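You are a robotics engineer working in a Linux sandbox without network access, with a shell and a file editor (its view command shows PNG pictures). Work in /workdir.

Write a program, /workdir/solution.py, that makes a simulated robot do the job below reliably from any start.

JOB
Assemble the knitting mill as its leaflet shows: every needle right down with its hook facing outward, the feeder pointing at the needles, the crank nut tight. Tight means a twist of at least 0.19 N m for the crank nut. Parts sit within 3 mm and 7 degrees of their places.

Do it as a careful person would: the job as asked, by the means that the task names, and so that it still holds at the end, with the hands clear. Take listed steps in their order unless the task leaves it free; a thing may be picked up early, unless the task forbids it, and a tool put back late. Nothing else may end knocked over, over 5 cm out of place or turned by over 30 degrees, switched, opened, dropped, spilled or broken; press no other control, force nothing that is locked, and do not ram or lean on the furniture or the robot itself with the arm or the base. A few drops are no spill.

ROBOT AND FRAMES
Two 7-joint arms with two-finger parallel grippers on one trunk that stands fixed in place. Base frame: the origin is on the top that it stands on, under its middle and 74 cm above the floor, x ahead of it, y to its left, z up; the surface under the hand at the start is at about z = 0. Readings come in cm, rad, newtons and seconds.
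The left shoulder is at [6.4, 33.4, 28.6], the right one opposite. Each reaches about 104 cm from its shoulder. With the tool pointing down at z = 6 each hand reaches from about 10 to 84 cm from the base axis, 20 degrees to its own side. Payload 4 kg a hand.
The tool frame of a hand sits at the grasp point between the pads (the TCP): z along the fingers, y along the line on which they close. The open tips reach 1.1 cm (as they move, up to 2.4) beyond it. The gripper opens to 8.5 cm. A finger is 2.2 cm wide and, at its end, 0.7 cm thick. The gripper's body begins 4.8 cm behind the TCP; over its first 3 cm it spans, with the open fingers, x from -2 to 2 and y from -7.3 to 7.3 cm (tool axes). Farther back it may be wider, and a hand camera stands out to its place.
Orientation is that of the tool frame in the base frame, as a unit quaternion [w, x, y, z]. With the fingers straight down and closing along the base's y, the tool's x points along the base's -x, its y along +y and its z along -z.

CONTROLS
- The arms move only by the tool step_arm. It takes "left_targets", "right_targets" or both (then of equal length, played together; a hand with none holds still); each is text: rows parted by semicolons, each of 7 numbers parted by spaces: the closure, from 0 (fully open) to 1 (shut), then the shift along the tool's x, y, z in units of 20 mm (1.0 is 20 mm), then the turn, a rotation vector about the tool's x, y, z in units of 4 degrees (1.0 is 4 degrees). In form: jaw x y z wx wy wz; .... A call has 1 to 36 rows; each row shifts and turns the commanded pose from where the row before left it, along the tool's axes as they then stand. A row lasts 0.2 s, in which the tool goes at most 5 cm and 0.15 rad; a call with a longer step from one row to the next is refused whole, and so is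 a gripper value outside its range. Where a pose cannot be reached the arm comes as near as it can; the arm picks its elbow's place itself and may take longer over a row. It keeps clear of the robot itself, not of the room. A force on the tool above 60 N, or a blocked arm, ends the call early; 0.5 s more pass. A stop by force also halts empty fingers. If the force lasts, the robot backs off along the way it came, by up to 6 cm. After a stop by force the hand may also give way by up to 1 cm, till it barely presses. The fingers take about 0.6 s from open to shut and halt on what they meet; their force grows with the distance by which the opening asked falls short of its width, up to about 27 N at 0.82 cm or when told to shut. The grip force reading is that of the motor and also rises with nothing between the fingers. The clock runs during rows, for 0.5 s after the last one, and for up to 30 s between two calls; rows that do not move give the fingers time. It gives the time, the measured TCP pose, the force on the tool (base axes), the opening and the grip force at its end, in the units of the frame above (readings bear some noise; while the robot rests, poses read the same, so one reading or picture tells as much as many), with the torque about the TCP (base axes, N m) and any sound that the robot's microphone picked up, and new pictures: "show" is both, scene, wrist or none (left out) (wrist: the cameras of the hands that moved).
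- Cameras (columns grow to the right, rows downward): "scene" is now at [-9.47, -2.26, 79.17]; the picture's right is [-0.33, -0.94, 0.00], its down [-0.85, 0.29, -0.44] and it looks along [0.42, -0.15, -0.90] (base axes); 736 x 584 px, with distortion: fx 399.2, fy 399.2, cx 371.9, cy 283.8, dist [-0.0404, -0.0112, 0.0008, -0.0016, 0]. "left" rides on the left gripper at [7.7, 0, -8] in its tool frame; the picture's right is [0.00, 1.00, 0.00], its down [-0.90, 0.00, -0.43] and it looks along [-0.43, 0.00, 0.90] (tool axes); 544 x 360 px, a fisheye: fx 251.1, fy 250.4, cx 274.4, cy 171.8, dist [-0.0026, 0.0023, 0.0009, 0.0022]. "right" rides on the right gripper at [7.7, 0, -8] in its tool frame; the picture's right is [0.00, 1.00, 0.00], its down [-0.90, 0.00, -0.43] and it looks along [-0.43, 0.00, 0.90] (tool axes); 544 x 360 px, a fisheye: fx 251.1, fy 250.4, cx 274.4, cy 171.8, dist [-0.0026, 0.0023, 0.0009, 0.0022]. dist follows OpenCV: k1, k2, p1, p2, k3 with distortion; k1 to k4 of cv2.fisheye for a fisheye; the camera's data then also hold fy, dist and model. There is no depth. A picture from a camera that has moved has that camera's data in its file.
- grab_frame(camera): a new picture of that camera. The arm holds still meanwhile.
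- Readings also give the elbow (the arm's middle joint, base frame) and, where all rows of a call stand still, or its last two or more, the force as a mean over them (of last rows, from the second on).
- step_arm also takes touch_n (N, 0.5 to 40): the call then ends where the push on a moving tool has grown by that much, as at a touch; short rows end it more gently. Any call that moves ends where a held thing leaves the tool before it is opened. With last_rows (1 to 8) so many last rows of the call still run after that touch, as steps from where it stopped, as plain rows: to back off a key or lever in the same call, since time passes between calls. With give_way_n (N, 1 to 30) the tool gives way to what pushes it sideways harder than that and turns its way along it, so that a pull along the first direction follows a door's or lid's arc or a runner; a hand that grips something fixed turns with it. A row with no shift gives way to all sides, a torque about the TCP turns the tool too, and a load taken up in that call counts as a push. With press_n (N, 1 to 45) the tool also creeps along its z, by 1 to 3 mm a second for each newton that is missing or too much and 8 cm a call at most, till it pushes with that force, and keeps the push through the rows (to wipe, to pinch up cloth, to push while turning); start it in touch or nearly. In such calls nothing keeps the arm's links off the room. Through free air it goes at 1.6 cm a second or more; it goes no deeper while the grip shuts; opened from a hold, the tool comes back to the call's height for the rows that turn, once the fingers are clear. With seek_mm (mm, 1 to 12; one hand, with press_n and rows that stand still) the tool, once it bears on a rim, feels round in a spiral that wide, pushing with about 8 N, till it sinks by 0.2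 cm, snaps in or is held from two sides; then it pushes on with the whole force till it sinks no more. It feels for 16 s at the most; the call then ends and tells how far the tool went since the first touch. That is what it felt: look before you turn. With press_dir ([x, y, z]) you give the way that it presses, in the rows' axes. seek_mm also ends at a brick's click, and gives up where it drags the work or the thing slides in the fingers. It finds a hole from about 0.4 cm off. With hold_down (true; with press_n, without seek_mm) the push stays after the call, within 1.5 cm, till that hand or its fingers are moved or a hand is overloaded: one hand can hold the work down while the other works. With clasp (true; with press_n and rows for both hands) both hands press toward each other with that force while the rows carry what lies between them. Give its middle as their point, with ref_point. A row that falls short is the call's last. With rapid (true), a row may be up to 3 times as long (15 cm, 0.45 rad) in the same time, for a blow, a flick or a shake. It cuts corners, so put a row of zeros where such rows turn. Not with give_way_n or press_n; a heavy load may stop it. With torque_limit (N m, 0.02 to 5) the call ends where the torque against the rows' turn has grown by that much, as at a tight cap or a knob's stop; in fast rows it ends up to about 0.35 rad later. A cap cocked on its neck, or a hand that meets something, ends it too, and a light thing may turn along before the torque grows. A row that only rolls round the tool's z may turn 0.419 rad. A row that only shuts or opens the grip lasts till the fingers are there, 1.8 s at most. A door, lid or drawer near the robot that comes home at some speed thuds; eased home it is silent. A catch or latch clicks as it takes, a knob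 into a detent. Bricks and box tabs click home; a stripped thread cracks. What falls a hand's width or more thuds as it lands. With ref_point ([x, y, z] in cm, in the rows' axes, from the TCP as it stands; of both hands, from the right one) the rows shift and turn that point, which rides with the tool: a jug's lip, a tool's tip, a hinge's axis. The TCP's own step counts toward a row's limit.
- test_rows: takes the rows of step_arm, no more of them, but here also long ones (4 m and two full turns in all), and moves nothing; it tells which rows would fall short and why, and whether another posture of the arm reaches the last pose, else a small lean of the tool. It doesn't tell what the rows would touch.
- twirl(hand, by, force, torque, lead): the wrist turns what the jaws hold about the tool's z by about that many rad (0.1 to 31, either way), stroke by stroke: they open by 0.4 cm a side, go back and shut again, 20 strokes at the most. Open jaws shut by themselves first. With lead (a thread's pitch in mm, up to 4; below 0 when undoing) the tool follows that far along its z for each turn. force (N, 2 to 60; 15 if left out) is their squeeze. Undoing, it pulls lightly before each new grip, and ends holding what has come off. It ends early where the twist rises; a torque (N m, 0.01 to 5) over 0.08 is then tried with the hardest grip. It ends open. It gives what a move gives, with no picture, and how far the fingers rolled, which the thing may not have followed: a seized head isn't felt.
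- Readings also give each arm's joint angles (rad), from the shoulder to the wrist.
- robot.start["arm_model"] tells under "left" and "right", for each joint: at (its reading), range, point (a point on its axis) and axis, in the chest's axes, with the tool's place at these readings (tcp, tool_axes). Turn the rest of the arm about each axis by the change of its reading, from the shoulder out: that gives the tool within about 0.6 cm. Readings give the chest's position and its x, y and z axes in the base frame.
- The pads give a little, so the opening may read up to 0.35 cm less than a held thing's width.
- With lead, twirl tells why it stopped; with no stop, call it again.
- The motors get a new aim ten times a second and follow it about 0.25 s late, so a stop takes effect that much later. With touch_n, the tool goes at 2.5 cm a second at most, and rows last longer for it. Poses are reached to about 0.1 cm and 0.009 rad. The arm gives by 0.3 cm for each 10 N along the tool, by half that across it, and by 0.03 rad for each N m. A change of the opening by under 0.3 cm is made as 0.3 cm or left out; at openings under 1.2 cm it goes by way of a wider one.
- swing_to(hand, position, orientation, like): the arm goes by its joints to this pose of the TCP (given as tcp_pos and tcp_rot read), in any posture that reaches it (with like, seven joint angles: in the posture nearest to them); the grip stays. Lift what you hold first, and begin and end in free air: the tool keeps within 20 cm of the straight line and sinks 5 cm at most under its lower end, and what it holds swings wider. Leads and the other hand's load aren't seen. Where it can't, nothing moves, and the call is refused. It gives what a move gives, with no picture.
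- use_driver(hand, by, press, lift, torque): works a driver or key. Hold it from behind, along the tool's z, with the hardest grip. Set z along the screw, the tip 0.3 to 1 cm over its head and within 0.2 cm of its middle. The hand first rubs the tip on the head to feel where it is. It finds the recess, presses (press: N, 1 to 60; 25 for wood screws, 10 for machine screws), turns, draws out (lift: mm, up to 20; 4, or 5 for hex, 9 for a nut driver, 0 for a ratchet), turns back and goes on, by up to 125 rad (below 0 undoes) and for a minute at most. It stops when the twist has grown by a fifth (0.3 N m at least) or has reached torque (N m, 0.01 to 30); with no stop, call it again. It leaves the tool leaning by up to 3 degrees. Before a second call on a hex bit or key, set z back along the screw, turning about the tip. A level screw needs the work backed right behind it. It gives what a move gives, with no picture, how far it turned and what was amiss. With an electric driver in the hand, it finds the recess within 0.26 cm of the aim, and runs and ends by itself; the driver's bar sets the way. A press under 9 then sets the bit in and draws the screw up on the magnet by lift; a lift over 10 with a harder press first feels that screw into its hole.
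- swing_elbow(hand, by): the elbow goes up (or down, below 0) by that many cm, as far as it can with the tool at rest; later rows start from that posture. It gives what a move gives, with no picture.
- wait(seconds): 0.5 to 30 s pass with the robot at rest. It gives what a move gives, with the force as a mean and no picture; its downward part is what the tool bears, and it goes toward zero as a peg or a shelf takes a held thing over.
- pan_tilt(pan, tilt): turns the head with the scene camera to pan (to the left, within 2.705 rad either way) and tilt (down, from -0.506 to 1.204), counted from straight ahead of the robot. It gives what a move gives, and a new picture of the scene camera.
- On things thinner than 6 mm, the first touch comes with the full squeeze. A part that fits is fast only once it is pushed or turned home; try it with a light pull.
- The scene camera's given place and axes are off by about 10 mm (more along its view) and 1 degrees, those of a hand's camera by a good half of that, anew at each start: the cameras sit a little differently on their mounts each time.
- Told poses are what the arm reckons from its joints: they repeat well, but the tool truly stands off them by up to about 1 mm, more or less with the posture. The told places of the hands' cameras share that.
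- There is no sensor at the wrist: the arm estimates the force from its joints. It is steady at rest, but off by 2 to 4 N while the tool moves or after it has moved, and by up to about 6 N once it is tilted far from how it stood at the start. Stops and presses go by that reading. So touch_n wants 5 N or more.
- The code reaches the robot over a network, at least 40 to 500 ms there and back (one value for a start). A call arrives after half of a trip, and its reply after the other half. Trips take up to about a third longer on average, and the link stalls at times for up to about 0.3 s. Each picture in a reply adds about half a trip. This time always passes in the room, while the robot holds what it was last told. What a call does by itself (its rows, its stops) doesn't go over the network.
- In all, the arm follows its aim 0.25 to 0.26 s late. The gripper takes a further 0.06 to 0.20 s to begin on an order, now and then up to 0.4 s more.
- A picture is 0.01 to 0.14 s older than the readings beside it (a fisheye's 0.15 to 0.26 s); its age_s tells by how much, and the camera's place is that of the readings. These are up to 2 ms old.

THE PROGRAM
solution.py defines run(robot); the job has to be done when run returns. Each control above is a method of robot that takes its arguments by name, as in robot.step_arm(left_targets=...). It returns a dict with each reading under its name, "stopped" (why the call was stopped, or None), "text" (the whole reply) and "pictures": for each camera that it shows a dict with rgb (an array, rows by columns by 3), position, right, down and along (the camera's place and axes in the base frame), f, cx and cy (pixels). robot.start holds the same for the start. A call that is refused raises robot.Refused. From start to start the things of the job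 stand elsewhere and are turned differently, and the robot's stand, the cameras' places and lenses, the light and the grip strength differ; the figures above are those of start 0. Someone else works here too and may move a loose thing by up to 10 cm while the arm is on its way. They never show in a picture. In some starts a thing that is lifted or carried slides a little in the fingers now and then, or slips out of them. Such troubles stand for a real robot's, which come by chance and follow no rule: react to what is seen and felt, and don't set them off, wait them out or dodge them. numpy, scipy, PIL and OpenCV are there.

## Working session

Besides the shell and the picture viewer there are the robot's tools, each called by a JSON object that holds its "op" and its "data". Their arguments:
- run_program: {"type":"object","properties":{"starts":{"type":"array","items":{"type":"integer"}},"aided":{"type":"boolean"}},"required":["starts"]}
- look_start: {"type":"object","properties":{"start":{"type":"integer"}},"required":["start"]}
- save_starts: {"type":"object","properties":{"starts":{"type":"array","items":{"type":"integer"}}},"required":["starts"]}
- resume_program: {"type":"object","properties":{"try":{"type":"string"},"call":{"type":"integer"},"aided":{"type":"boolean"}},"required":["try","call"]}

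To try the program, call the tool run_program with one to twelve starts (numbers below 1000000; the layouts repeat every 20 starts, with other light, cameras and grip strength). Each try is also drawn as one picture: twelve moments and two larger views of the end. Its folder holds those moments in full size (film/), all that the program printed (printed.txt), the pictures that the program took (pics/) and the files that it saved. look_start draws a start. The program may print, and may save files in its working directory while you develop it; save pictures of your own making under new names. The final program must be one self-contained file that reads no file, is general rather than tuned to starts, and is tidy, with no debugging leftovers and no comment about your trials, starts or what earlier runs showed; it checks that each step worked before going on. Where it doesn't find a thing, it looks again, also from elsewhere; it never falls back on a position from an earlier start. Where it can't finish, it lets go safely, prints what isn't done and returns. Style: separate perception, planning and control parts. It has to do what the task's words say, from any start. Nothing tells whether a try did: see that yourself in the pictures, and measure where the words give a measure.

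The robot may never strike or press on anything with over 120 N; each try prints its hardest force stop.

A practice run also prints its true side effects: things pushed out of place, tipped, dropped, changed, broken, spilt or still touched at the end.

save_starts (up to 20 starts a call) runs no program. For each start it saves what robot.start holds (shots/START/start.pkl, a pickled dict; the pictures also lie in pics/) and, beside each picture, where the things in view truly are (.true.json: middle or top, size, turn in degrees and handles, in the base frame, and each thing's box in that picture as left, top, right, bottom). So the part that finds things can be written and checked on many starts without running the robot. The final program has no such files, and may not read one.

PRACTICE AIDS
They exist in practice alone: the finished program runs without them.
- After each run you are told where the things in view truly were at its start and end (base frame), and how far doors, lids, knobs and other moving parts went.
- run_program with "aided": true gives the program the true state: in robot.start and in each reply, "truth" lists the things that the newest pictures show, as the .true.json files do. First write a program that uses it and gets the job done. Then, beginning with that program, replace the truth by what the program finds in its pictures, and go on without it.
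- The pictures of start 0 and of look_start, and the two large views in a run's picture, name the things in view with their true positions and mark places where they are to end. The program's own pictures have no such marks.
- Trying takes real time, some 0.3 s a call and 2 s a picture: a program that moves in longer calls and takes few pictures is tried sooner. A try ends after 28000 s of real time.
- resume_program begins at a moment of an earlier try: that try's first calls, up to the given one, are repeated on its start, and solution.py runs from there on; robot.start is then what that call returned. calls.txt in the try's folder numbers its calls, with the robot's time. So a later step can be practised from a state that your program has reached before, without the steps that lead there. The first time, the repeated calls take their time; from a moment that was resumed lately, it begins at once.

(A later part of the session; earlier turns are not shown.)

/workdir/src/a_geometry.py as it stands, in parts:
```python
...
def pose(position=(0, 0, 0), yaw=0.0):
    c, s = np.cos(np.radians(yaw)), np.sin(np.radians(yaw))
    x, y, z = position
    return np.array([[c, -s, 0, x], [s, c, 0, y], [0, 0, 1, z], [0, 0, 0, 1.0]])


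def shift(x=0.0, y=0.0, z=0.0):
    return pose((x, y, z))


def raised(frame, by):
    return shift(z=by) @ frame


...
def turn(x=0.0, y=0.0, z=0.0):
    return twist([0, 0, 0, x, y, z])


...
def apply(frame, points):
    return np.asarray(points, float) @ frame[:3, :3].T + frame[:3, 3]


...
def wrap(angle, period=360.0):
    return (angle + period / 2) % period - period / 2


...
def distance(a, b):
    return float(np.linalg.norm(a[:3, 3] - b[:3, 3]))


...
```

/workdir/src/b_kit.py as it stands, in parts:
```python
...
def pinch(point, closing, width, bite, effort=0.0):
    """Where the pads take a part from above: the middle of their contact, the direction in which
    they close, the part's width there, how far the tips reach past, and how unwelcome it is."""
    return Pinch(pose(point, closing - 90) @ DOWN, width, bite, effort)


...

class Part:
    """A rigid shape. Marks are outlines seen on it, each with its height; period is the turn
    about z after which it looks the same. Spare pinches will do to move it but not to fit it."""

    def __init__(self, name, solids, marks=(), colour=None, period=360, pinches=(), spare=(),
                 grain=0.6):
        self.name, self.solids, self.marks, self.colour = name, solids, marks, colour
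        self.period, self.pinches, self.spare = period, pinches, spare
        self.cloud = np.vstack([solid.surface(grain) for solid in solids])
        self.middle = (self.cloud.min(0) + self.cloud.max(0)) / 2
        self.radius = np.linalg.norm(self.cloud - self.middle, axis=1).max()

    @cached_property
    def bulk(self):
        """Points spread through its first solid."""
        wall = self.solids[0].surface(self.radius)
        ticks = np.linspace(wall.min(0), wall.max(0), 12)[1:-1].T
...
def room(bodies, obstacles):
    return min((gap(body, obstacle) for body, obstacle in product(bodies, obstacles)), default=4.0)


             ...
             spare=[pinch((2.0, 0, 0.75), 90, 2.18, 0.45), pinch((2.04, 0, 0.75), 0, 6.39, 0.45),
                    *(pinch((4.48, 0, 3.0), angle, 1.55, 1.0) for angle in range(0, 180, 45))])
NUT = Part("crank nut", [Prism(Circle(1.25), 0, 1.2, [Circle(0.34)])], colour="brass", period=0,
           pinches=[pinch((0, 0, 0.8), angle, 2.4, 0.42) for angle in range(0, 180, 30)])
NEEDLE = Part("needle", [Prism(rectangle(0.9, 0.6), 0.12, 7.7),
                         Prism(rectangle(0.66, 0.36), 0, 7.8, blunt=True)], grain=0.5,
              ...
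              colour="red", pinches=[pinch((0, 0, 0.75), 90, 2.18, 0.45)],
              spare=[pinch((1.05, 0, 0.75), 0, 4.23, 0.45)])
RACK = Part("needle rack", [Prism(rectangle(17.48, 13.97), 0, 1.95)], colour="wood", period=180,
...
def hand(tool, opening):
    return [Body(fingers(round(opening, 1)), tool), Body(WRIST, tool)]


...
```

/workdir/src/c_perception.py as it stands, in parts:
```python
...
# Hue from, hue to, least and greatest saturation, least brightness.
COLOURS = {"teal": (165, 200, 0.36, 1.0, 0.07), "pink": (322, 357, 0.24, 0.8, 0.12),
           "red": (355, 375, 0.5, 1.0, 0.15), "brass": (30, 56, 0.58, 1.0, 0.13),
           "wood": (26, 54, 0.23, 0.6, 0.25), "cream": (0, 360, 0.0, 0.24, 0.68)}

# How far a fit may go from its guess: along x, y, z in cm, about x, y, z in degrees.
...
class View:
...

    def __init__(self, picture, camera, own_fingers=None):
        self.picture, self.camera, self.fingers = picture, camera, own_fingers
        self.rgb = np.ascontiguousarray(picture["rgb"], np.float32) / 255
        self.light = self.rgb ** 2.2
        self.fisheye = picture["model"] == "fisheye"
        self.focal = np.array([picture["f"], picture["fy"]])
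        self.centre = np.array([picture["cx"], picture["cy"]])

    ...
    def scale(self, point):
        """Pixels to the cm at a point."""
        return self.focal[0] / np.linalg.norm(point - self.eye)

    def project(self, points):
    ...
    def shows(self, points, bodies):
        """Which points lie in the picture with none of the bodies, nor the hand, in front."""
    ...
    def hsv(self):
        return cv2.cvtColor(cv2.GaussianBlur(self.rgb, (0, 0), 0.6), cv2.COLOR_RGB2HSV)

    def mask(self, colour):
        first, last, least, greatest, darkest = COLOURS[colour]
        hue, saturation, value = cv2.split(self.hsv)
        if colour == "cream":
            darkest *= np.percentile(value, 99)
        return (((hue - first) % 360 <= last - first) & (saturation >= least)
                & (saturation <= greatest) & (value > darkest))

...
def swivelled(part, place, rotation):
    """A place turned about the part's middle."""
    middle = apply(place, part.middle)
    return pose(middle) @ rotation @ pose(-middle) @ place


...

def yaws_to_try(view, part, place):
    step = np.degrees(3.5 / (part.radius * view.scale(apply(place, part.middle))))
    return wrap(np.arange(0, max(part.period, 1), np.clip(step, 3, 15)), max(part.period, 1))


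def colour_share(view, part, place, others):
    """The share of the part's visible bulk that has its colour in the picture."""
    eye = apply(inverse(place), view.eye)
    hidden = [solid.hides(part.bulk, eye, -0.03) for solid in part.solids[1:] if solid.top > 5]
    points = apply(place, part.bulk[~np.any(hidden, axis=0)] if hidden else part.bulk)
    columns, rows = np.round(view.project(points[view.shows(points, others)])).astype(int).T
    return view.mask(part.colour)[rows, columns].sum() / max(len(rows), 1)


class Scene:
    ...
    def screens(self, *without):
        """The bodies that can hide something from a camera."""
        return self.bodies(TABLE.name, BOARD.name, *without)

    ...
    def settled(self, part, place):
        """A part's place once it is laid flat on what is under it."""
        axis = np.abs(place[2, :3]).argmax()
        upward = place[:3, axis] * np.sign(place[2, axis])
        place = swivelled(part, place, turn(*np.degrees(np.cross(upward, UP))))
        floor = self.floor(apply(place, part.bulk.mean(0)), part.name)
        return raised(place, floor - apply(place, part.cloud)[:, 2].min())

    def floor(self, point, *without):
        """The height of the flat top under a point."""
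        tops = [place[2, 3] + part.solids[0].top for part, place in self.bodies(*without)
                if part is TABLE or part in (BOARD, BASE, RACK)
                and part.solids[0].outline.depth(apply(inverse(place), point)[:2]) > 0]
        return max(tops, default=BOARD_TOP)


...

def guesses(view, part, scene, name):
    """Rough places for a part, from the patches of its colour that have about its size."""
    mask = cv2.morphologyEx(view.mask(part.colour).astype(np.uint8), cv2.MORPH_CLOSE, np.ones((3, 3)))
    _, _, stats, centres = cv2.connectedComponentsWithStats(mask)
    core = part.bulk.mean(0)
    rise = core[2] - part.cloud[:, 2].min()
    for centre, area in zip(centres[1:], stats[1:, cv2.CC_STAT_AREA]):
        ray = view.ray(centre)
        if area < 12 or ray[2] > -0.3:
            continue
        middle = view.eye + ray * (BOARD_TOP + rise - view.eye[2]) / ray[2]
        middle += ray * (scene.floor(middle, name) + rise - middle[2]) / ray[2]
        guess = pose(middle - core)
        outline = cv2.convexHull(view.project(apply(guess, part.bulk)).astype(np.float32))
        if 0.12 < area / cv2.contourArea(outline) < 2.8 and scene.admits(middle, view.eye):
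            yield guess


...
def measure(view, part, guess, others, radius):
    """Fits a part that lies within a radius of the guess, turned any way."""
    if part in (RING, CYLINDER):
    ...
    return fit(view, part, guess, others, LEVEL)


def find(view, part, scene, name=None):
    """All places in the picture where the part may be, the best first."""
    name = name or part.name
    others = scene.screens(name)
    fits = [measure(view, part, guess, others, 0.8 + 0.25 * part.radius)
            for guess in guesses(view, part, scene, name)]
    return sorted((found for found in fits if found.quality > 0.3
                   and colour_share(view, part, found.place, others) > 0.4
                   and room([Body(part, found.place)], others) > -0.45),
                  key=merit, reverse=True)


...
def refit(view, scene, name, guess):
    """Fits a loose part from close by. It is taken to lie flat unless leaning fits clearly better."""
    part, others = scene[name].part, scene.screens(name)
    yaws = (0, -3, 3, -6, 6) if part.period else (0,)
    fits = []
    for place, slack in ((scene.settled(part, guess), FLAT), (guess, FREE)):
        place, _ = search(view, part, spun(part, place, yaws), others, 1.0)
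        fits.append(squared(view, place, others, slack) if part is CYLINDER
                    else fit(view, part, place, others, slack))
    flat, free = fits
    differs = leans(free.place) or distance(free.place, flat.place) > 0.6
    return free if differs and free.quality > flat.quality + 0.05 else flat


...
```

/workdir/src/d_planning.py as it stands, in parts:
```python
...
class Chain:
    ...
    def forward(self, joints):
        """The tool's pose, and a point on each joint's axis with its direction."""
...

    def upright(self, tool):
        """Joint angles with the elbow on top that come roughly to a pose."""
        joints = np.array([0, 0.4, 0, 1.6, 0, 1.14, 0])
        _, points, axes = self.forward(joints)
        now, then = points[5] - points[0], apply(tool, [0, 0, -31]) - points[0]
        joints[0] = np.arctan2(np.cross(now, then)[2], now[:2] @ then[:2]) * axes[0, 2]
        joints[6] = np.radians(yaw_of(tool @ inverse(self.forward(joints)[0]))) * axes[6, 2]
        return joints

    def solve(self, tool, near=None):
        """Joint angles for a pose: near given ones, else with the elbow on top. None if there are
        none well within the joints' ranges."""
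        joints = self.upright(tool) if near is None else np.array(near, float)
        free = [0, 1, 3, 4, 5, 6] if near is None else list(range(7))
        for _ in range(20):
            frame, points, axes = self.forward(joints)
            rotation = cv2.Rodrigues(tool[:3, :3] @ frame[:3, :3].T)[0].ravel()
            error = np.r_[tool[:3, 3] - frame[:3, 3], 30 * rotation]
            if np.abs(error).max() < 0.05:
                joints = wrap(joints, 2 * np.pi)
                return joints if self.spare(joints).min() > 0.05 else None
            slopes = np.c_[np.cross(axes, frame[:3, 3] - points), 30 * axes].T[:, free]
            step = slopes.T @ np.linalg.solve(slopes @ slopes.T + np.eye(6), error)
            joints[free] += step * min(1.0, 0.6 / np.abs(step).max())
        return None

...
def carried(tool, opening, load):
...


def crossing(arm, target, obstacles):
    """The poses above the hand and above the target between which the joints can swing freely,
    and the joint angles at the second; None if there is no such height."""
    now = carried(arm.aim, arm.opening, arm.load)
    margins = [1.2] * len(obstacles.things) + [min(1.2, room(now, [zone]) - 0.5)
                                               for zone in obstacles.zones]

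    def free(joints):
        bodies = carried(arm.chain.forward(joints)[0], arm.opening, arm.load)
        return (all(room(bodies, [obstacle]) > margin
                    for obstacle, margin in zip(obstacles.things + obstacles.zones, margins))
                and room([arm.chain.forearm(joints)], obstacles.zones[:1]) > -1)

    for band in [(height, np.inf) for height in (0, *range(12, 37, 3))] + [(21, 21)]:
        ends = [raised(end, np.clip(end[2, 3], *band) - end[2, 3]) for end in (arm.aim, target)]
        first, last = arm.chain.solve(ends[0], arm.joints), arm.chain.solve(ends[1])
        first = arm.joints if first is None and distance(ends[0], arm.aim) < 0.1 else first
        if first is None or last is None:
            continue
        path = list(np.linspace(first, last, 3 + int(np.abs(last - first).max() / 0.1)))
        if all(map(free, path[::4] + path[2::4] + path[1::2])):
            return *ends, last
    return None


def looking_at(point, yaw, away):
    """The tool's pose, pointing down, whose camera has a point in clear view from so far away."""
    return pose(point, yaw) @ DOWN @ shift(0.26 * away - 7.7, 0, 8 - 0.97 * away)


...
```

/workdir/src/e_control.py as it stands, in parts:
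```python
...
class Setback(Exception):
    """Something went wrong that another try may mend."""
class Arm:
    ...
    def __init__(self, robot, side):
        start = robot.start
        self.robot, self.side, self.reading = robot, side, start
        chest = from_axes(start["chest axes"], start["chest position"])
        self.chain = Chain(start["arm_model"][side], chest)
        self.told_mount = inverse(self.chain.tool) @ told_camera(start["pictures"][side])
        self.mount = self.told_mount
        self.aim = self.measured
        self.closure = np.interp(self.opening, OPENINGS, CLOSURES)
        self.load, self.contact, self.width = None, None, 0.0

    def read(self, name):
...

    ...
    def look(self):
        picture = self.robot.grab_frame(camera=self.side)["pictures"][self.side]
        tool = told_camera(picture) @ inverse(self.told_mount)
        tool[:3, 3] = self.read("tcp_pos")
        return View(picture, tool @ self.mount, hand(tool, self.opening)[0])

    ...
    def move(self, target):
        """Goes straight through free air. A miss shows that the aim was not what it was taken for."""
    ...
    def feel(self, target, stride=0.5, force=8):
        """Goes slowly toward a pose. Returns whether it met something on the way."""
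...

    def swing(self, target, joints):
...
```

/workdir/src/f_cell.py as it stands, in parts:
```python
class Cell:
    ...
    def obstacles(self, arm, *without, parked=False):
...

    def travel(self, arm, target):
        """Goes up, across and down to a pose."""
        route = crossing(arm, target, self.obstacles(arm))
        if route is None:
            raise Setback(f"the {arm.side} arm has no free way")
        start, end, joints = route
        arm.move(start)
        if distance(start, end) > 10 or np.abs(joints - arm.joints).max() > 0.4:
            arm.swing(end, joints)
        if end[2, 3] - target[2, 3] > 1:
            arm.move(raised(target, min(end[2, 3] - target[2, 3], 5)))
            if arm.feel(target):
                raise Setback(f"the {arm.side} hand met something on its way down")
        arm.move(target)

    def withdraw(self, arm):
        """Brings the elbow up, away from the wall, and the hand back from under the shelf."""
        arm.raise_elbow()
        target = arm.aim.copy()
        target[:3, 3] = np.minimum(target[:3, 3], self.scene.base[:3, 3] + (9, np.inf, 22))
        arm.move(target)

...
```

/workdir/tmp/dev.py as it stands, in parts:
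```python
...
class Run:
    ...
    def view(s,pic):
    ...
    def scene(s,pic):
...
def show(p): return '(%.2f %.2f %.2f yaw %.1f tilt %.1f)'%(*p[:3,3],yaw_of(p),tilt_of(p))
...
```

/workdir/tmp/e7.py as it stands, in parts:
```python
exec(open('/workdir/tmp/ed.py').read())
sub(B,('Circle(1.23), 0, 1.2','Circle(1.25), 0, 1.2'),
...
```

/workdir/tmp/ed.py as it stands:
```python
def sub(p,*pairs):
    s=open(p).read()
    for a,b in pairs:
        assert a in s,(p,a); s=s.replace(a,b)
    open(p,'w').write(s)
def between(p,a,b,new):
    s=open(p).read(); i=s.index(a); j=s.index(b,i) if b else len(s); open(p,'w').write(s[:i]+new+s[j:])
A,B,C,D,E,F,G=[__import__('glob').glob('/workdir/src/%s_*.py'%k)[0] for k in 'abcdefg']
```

```bash
cd /workdir && cp -r src tmp/src_019 && grep -h "find p[1-8] needle rack" runs/01[789]*/log.txt | awk '{print $7,$8}' | sort | tr '\n' ' ' ; cat > tmp/e8.py <<'E'
exec(open('/workdir/tmp/ed.py').read())
sub(B,
('''class Part:
    """A rigid shape. Marks are outlines seen on it, each with its height; period is the turn
    about z after which it looks the same. Spare pinches will do to move it but not to fit it."""

    def __init__(self, name, solids, marks=(), colour=None, period=360, pinches=(), spare=(),
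                 grain=0.6):
        self.name, self.solids, self.marks, self.colour = name, solids, marks, colour
        self.period, self.pinches, self.spare = period, pinches, spare
''','''def righting_pinches(point, closing, width, depth):
    """Slanting pinches that hold a part both upright and lying on a side that is so far from the
    point. The fingertips' corners just clear the floor either way."""
    return [Pinch(pose(point, angle - 90) @ shift(0.93 - depth, 0, 0.93) @ DOWN @ turn(y=45),
                  width, 0.0, 3.0) for angle in (closing, closing + 180)]


class Part:
    """A rigid shape. Marks are outlines seen on it, each with its height; period is the turn
    about z after which it looks the same. Spare pinches will do to move it but not to fit it.
    Tumbles are the other ways in which it can lie after a fall."""

    def __init__(self, name, solids, marks=(), colour=None, period=360, pinches=(), spare=(),
                 tumbles=(), righting=(), grain=0.6):
        self.name, self.solids, self.marks, self.colour = name, solids, marks, colour
        self.period, self.pinches, self.spare = period, pinches, spare
        self.tumbles, self.righting = tumbles, righting
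'''),
('''for angle in range(0, 180, 45))])
NUT''','''for angle in range(0, 180, 45))],
             tumbles=[turn(x=90), turn(x=-90)], righting=righting_pinches((2.04, 0, 0), 0, 6.39, 1.06))
NUT'''),
('''for angle in range(0, 180, 30)])
NEEDLE''','''for angle in range(0, 180, 30)],
           tumbles=[turn(x=90)], righting=righting_pinches((0, 0, 0), 0, 2.4, 1.25))
NEEDLE'''),
('''spare=[pinch((1.05, 0, 0.75), 0, 4.23, 0.45)])''','''spare=[pinch((1.05, 0, 0.75), 0, 4.23, 0.45)],
              tumbles=[turn(x=90)], righting=righting_pinches((1.05, 0, 0), 0, 4.23, 1.07))'''),
)
sub(C,
('''COLOURS = {"teal": (165, 200, 0.36, 1.0, 0.07), "pink": (322, 357, 0.24, 0.8, 0.12),
           "red": (355, 375, 0.5, 1.0, 0.15), "brass": (30, 56, 0.58, 1.0, 0.13),
           "wood": (26, 54, 0.23, 0.6, 0.25), "cream": (0, 360, 0.0, 0.24, 0.68)}
''','''COLOURS = {"teal": (162, 200, 0.34, 1.0, 0.07), "pink": (322, 358, 0.2, 0.8, 0.12),
           "red": (356, 375, 0.46, 1.0, 0.15), "brass": (30, 58, 0.5, 1.0, 0.13),
           "wood": (24, 52, 0.2, 0.55, 0.14), "cream": (0, 360, 0.0, 0.24, 0.68)}
CREAM = np.array([1.05, 1.015, 0.935])
'''),
('''    def __init__(self, picture, camera, own_fingers=None):
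        self.picture, self.camera, self.fingers = picture, camera, own_fingers
''','''    def __init__(self, picture, camera, own_fingers=None, gains=1.0):
        self.picture, self.camera, self.fingers, self.gains = picture, camera, own_fingers, gains
'''),
('''        return cv2.cvtColor(cv2.GaussianBlur(self.rgb, (0, 0), 0.6), cv2.COLOR_RGB2HSV)
''','''        balanced = self.rgb * np.float32(self.gains)
        return cv2.cvtColor(cv2.GaussianBlur(balanced, (0, 0), 0.6), cv2.COLOR_RGB2HSV)

    def sample(self, image, points, bodies):
        """An image's values at those of the points that show."""
        columns, rows = np.round(self.project(points[self.shows(points, bodies)])).astype(int).T
        return image[rows, columns]
'''),
('''    columns, rows = np.round(view.project(points[view.shows(points, others)])).astype(int).T
    return view.mask(part.colour)[rows, columns].sum() / max(len(rows), 1)
''','''    coloured = view.sample(view.mask(part.colour), points, others)
    return coloured.sum() / max(len(coloured), 1)


def white_balance(views, base):
    """The gains for a camera's colours that make the base's top look cream."""
    points = apply(base, [(x, y, 0) for x in (-6, -4, 4, 6) for y in (-14, -12, -10, -8, 8, 10)])
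    colours = np.vstack([view.sample(view.rgb, points, []) for view in views])
    colours = colours[(colours.min(1) > 0.3) & (colours.max(1) < 0.96)]
    if len(colours) < 8:
        return 1.0
    return np.median(CREAM * colours.mean(1, keepdims=True) / colours, axis=0)
'''),
('''def yaws_to_try(view, part, place):
    step = np.degrees(3.5 / (part.radius * view.scale(apply(place, part.middle))))
    return wrap(np.arange(0, max(part.period, 1), np.clip(step, 3, 15)), max(part.period, 1))
''','''def upright(place):
    return place[2, 2] > 0.7


def yaws_to_try(view, part, place):
    period = max(part.period, 1) if upright(place) else 360
    step = np.degrees(3.5 / (part.radius * view.scale(apply(place, part.middle))))
    return wrap(np.arange(0, period, np.clip(step, 3, 15)), period)
'''),
('''def find(view, part, scene, name=None):
    """All places in the picture where the part may be, the best first."""
    name = name or part.name
    others = scene.screens(name)
    fits = [measure(view, part, guess, others, 0.8 + 0.25 * part.radius)
            for guess in guesses(view, part, scene, name)]
''','''def find(view, part, scene, fallen=False):
    """All places in the picture where the part may be, the best first."""
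    others = scene.screens(part.name)
    places = list(guesses(view, part, scene))
    if fallen:
        places += [scene.settled(part, swivelled(part, place, tumble))
                   for place in places for tumble in part.tumbles]
    fits = [measure(view, part, place, others, 0.8 + 0.25 * part.radius) for place in places]
'''),
('def guesses(view, part, scene, name):','def guesses(view, part, scene):'),
('scene.floor(middle, name)','scene.floor(middle, part.name)'),
('yaws = (0, -3, 3, -6, 6) if part.period else (0,)','yaws = (0, -3, 3, -6, 6) if part.period or not upright(guess) else (0,)'),
)
sub(D,
('''    for band in [(height, np.inf) for height in (0, *range(12, 37, 3))] + [(21, 21)]:
''','''    heights = np.arange(arm.aim[2, 3] + 1, 37, 1) if arm.load else range(12, 37, 3)
    for band in [(height, np.inf) for height in (0, *heights)] + [(21, 21)]:
'''),
('''def looking_at(''','''def stairs(arm, target, obstacles):
    """Poses on a load's way to a target, each the last that it reaches without being lifted."""
    last = arm.chain.solve(target)
    stops, before = [arm.aim], arm.aim
    for joints in [] if last is None else np.linspace(arm.joints, last, 30):
        tool = arm.chain.forward(joints)[0]
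        tool[2, 3] = before[2, 3]
        while room(carried(tool, arm.opening, arm.load), obstacles.things) < 1.7:
            tool = raised(tool, 0.5)
        if tool[2, 3] > before[2, 3] and np.linalg.norm((before - stops[-1])[:2, 3]) > 4:
            stops.append(before)
        before = tool
    return stops[1:]


def looking_at('''),
('def upright(self, tool):','def elbow_up(self, tool):'),('self.upright(tool)','self.elbow_up(tool)'),
)
sub(E,
('        self.mount = self.told_mount\n','        self.mount, self.gains = self.told_mount, 1.0\n'),
('hand(tool, self.opening)[0])','hand(tool, self.opening)[0], self.gains)'))
between(F,'    def travel(','    def withdraw(','''    def cross(self, arm, target):
        """Goes up and across to above a pose. Returns whether there was a free way."""
        route = crossing(arm, target, self.obstacles(arm))
        if route:
            start, end, joints = route
            arm.move(start)
            if distance(start, end) > 10 or np.abs(joints - arm.joints).max() > 0.4:
                arm.swing(end, joints)
            arm.move(end)
        return bool(route)

    def travel(self, arm, target):
        """Goes up, across and down to a pose. A load is kept low, so that it cannot fall far."""
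        if arm.load:
            for stop in stairs(arm, target, self.obstacles(arm)):
                self.cross(arm, stop)
        if not self.cross(arm, target):
            raise Setback(f"the {arm.side} arm has no free way")
        if arm.aim[2, 3] - target[2, 3] > 1:
            arm.move(raised(target, min(arm.aim[2, 3] - target[2, 3], 5)))
            if arm.feel(target):
                raise Setback(f"the {arm.side} hand met something on its way down")
        arm.move(target)

''')
E
python tmp/e8.py; cat tmp/fake.py
```

```text
none  none  none  none  none  none  q0.37 n160 q0.50 n44 q0.52 n106 q0.54 n94 q0.58 n52 q0.58 n74 q0.59 n56 q0.59 n58 q0.59 n88 q0.60 n145 q0.60 n63 q0.60 n83 q0.60 n91 q0.61 n31 q0.61 n90 q0.62 n77 q0.62 n87 q0.63 n98 q0.64 n106 q0.65 n111 q0.67 n81 q0.69 n106 q0.69 n52 q0.70 n53 q0.71 n116 q0.71 n52 q0.72 n92 q0.73 n117 q0.73 n60 q0.78 n134 q0.79 n128 q0.79 n48 q0.81 n93 q0.84 n100 q0.85 n94 q0.86 n107 q0.86 n85 q0.87 n38 q0.87 n46 q0.87 n63 q0.88 n103 q0.88 n33 q0.88 n48 q0.88 n56 q0.89 n158 q0.89 n159 q0.89 n72 q0.90 n110 q0.90 n122 q0.90 n132 q0.90 n145 q0.90 n158 q0.90 n58 q0.90 n86 q0.91 n128 q0.92 n110 q0.92 n111 q0.92 n113 q0.92 n145 q0.92 n98 q0.93 n106 q0.93 n114 q0.93 n137 q0.93 n54 q0.93 n61 q0.93 n68 q0.94 n102 q0.94 n110 q0.94 n114 q0.94 n134 q0.94 n134 q0.94 n145 q0.94 n90 q0.94 n97 q0.95 n56 q0.95 n83 q0.95 n92 q0.95 n99 q0.96 n92 exec(open('/workdir/tmp/dev.py').read())
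import os
def layout(s):
    f=f'/workdir/tmp/layout{s}.pkl'
    if os.path.exists(f): return pickle.load(open(f,'rb'))
    T=truth(s); v=load_view(f'shots/{s}/pics/000_scene.png'); sc=Scene(); sc.base=find(v,BASE,sc)[0].place
    base=pose(T['disc']); fix=base@inverse(sc.base); L={'base':base}
    for p in (RING,CYLINDER,CRANK,NUT,FEEDER):
        r=find(v,p,sc)
        if p.name in T: c=T[p.name]['centre']; yaw=yaw_of(r[0].place) if r else 0; x=pose(c[:2]+[1.1],yaw)@shift(*(-p.middle*[1,1,0]))
        else: x=fix@r[0].place; x=pose([*x[:2,3],1.1],yaw_of(x))
        L[p.name]=x
    L[RACK.name]=base@shift(-3.8,-28.5,-3.2); L[HOLDER.name]=base@shift(13.9,3,-3.2)
    pickle.dump(L,open(f,'wb')); return L
class Fake:
    class Refused(Exception): pass
    def __init__(s,n):
        s.start=pickle.load(open(f'/workdir/shots/{n}/start.pkl','rb')); s.r=dict(s.start); s.t=0; s.notes=[]
        ch=from_axes(s.start['chest axes'],s.start['chest position']); s.ch={h:Chain(s.start['arm_model'][h],ch) for h in ('left','right')}
        s.q={h:np.array(s.start[h+'_joint angles']) for h in s.ch}; s.cmd={h:s.ch[h].forward(s.q[h])[0] for h in s.ch}
    def reply(s,h):
        s.r=dict(s.r); s.r[h+'_tcp_pos']=s.cmd[h][:3,3]; s.r[h+'_tcp_rot']=np.roll(Rotation.from_matrix(s.cmd[h][:3,:3]).as_quat(),1); s.r[h+'_joint angles']=s.q[h]; s.r['stopped']=None; s.r[h+'_force']=[0,0,10]; s.t+=.8; return s.r
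    def step_arm(s,**k):
        h='left' if 'left_targets' in k else 'right'
        if 'press_n' in k: s.cmd[h]=raised(s.cmd[h],-s.sink); s.t+=3
        for row in k[h+'_targets'].split(';'):
            v=np.array(row.split(),float); s.cmd[h]=s.cmd[h]@twist(np.r_[v[1:4]*2,v[4:]*4]); s.t+=max(.2,np.linalg.norm(v[1:4])*2/2.5 if 'touch_n' in k else 0)
            q=s.ch[h].solve(s.cmd[h],s.q[h])
            if q is None: s.notes.append(f'rows at limit {h} {show(s.cmd[h])} {s.q[h]}')
            else: s.q[h]=q
        s.r[h+'_opening']=float(np.interp(v[0],CLOSURES[::-1],OPENINGS[::-1])) if v[0]<1 else s.width
        return s.reply(h)
    def swing_to(s,hand,position,orientation,like):
        s.t+=max(2,np.abs(np.array(like)-s.q[hand]).max()/.3); s.q[hand]=np.array(like); s.cmd[hand]=pose(position); s.cmd[hand][:3,:3]=Rotation.from_quat(np.roll(orientation,-1)).as_matrix(); return s.reply(hand)
    def swing_elbow(s,hand,by):
        c=s.ch[hand]; q=s.q[hand]; z0=c.forward(q)[1][3,2]
        for _ in range(300):
            f,p,a=c.forward(q); n=np.linalg.svd(np.c_[np.cross(a,f[:3,3]-p),30*a].T)[2][-1]
            q=c.solve(s.cmd[hand],max((q+.02*n,q-.02*n),key=lambda x:c.forward(x)[1][3,2]))
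            if q is None: break
            s.q[hand]=q
            if c.forward(q)[1][3,2]>z0+by: break
        return s.reply(hand)
class Dry(Assembly):
    def find_base(s): return s.L['base']
    def calibrate(s,arm):
        c=circuit(arm,apply(s.scene.base,BASE.middle),24,s.obstacles(arm)); assert len(c)==3
        for t in c: s.travel(arm,t)
        return []
    def spot(s,view,p):
        x=s.L[p.name]
        if p is RACK: s.stock(x)
        elif p is MAST_IN_HOLDER: s.scene.note(MAST.name,MAST,x); s.scene.note(HOLDER.name,HOLDER,x)
        else: s.scene.note(p.name,p,x)
        return True
    def set_down(s,*a): s.robot.sink=1.5; super().set_down(*a)
    def measure_source(s,v,n): return 0
    def sight(s,arm,step,seat): s.robot.sink=step.entry+.5; return s.goal(arm,step,seat)
    def tighten(s): s.robot.t+=150
    def inspect(s,*a): pass
    def plan(s,name,step):
        r=super().plan(name,step); s.robot.width=r[1].width
        s.out.append(f'{r[0].side[0]}{180-tilt_of(s.scene[name].place@r[1].tool):.0f}'+('e' if r[1].width==.9 else '')+('' if r[2] is step else '*')); return r
Arm.look=lambda s: None
if __name__=='__main__':
  for n in map(int,sys.argv[1:]):
    f=Fake(n); j=Dry(f); j.L=layout(n); j.out=[]; t=time.time()
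    try: j.build(); res='ok'
    except Setback as e: res='FAIL '+str(e)
    print(n,res,' '.join(j.out),f'sim {f.t:.0f}s cpu {time.time()-t:.0f}s',len(f.notes),f.notes[:1],flush=True)
```

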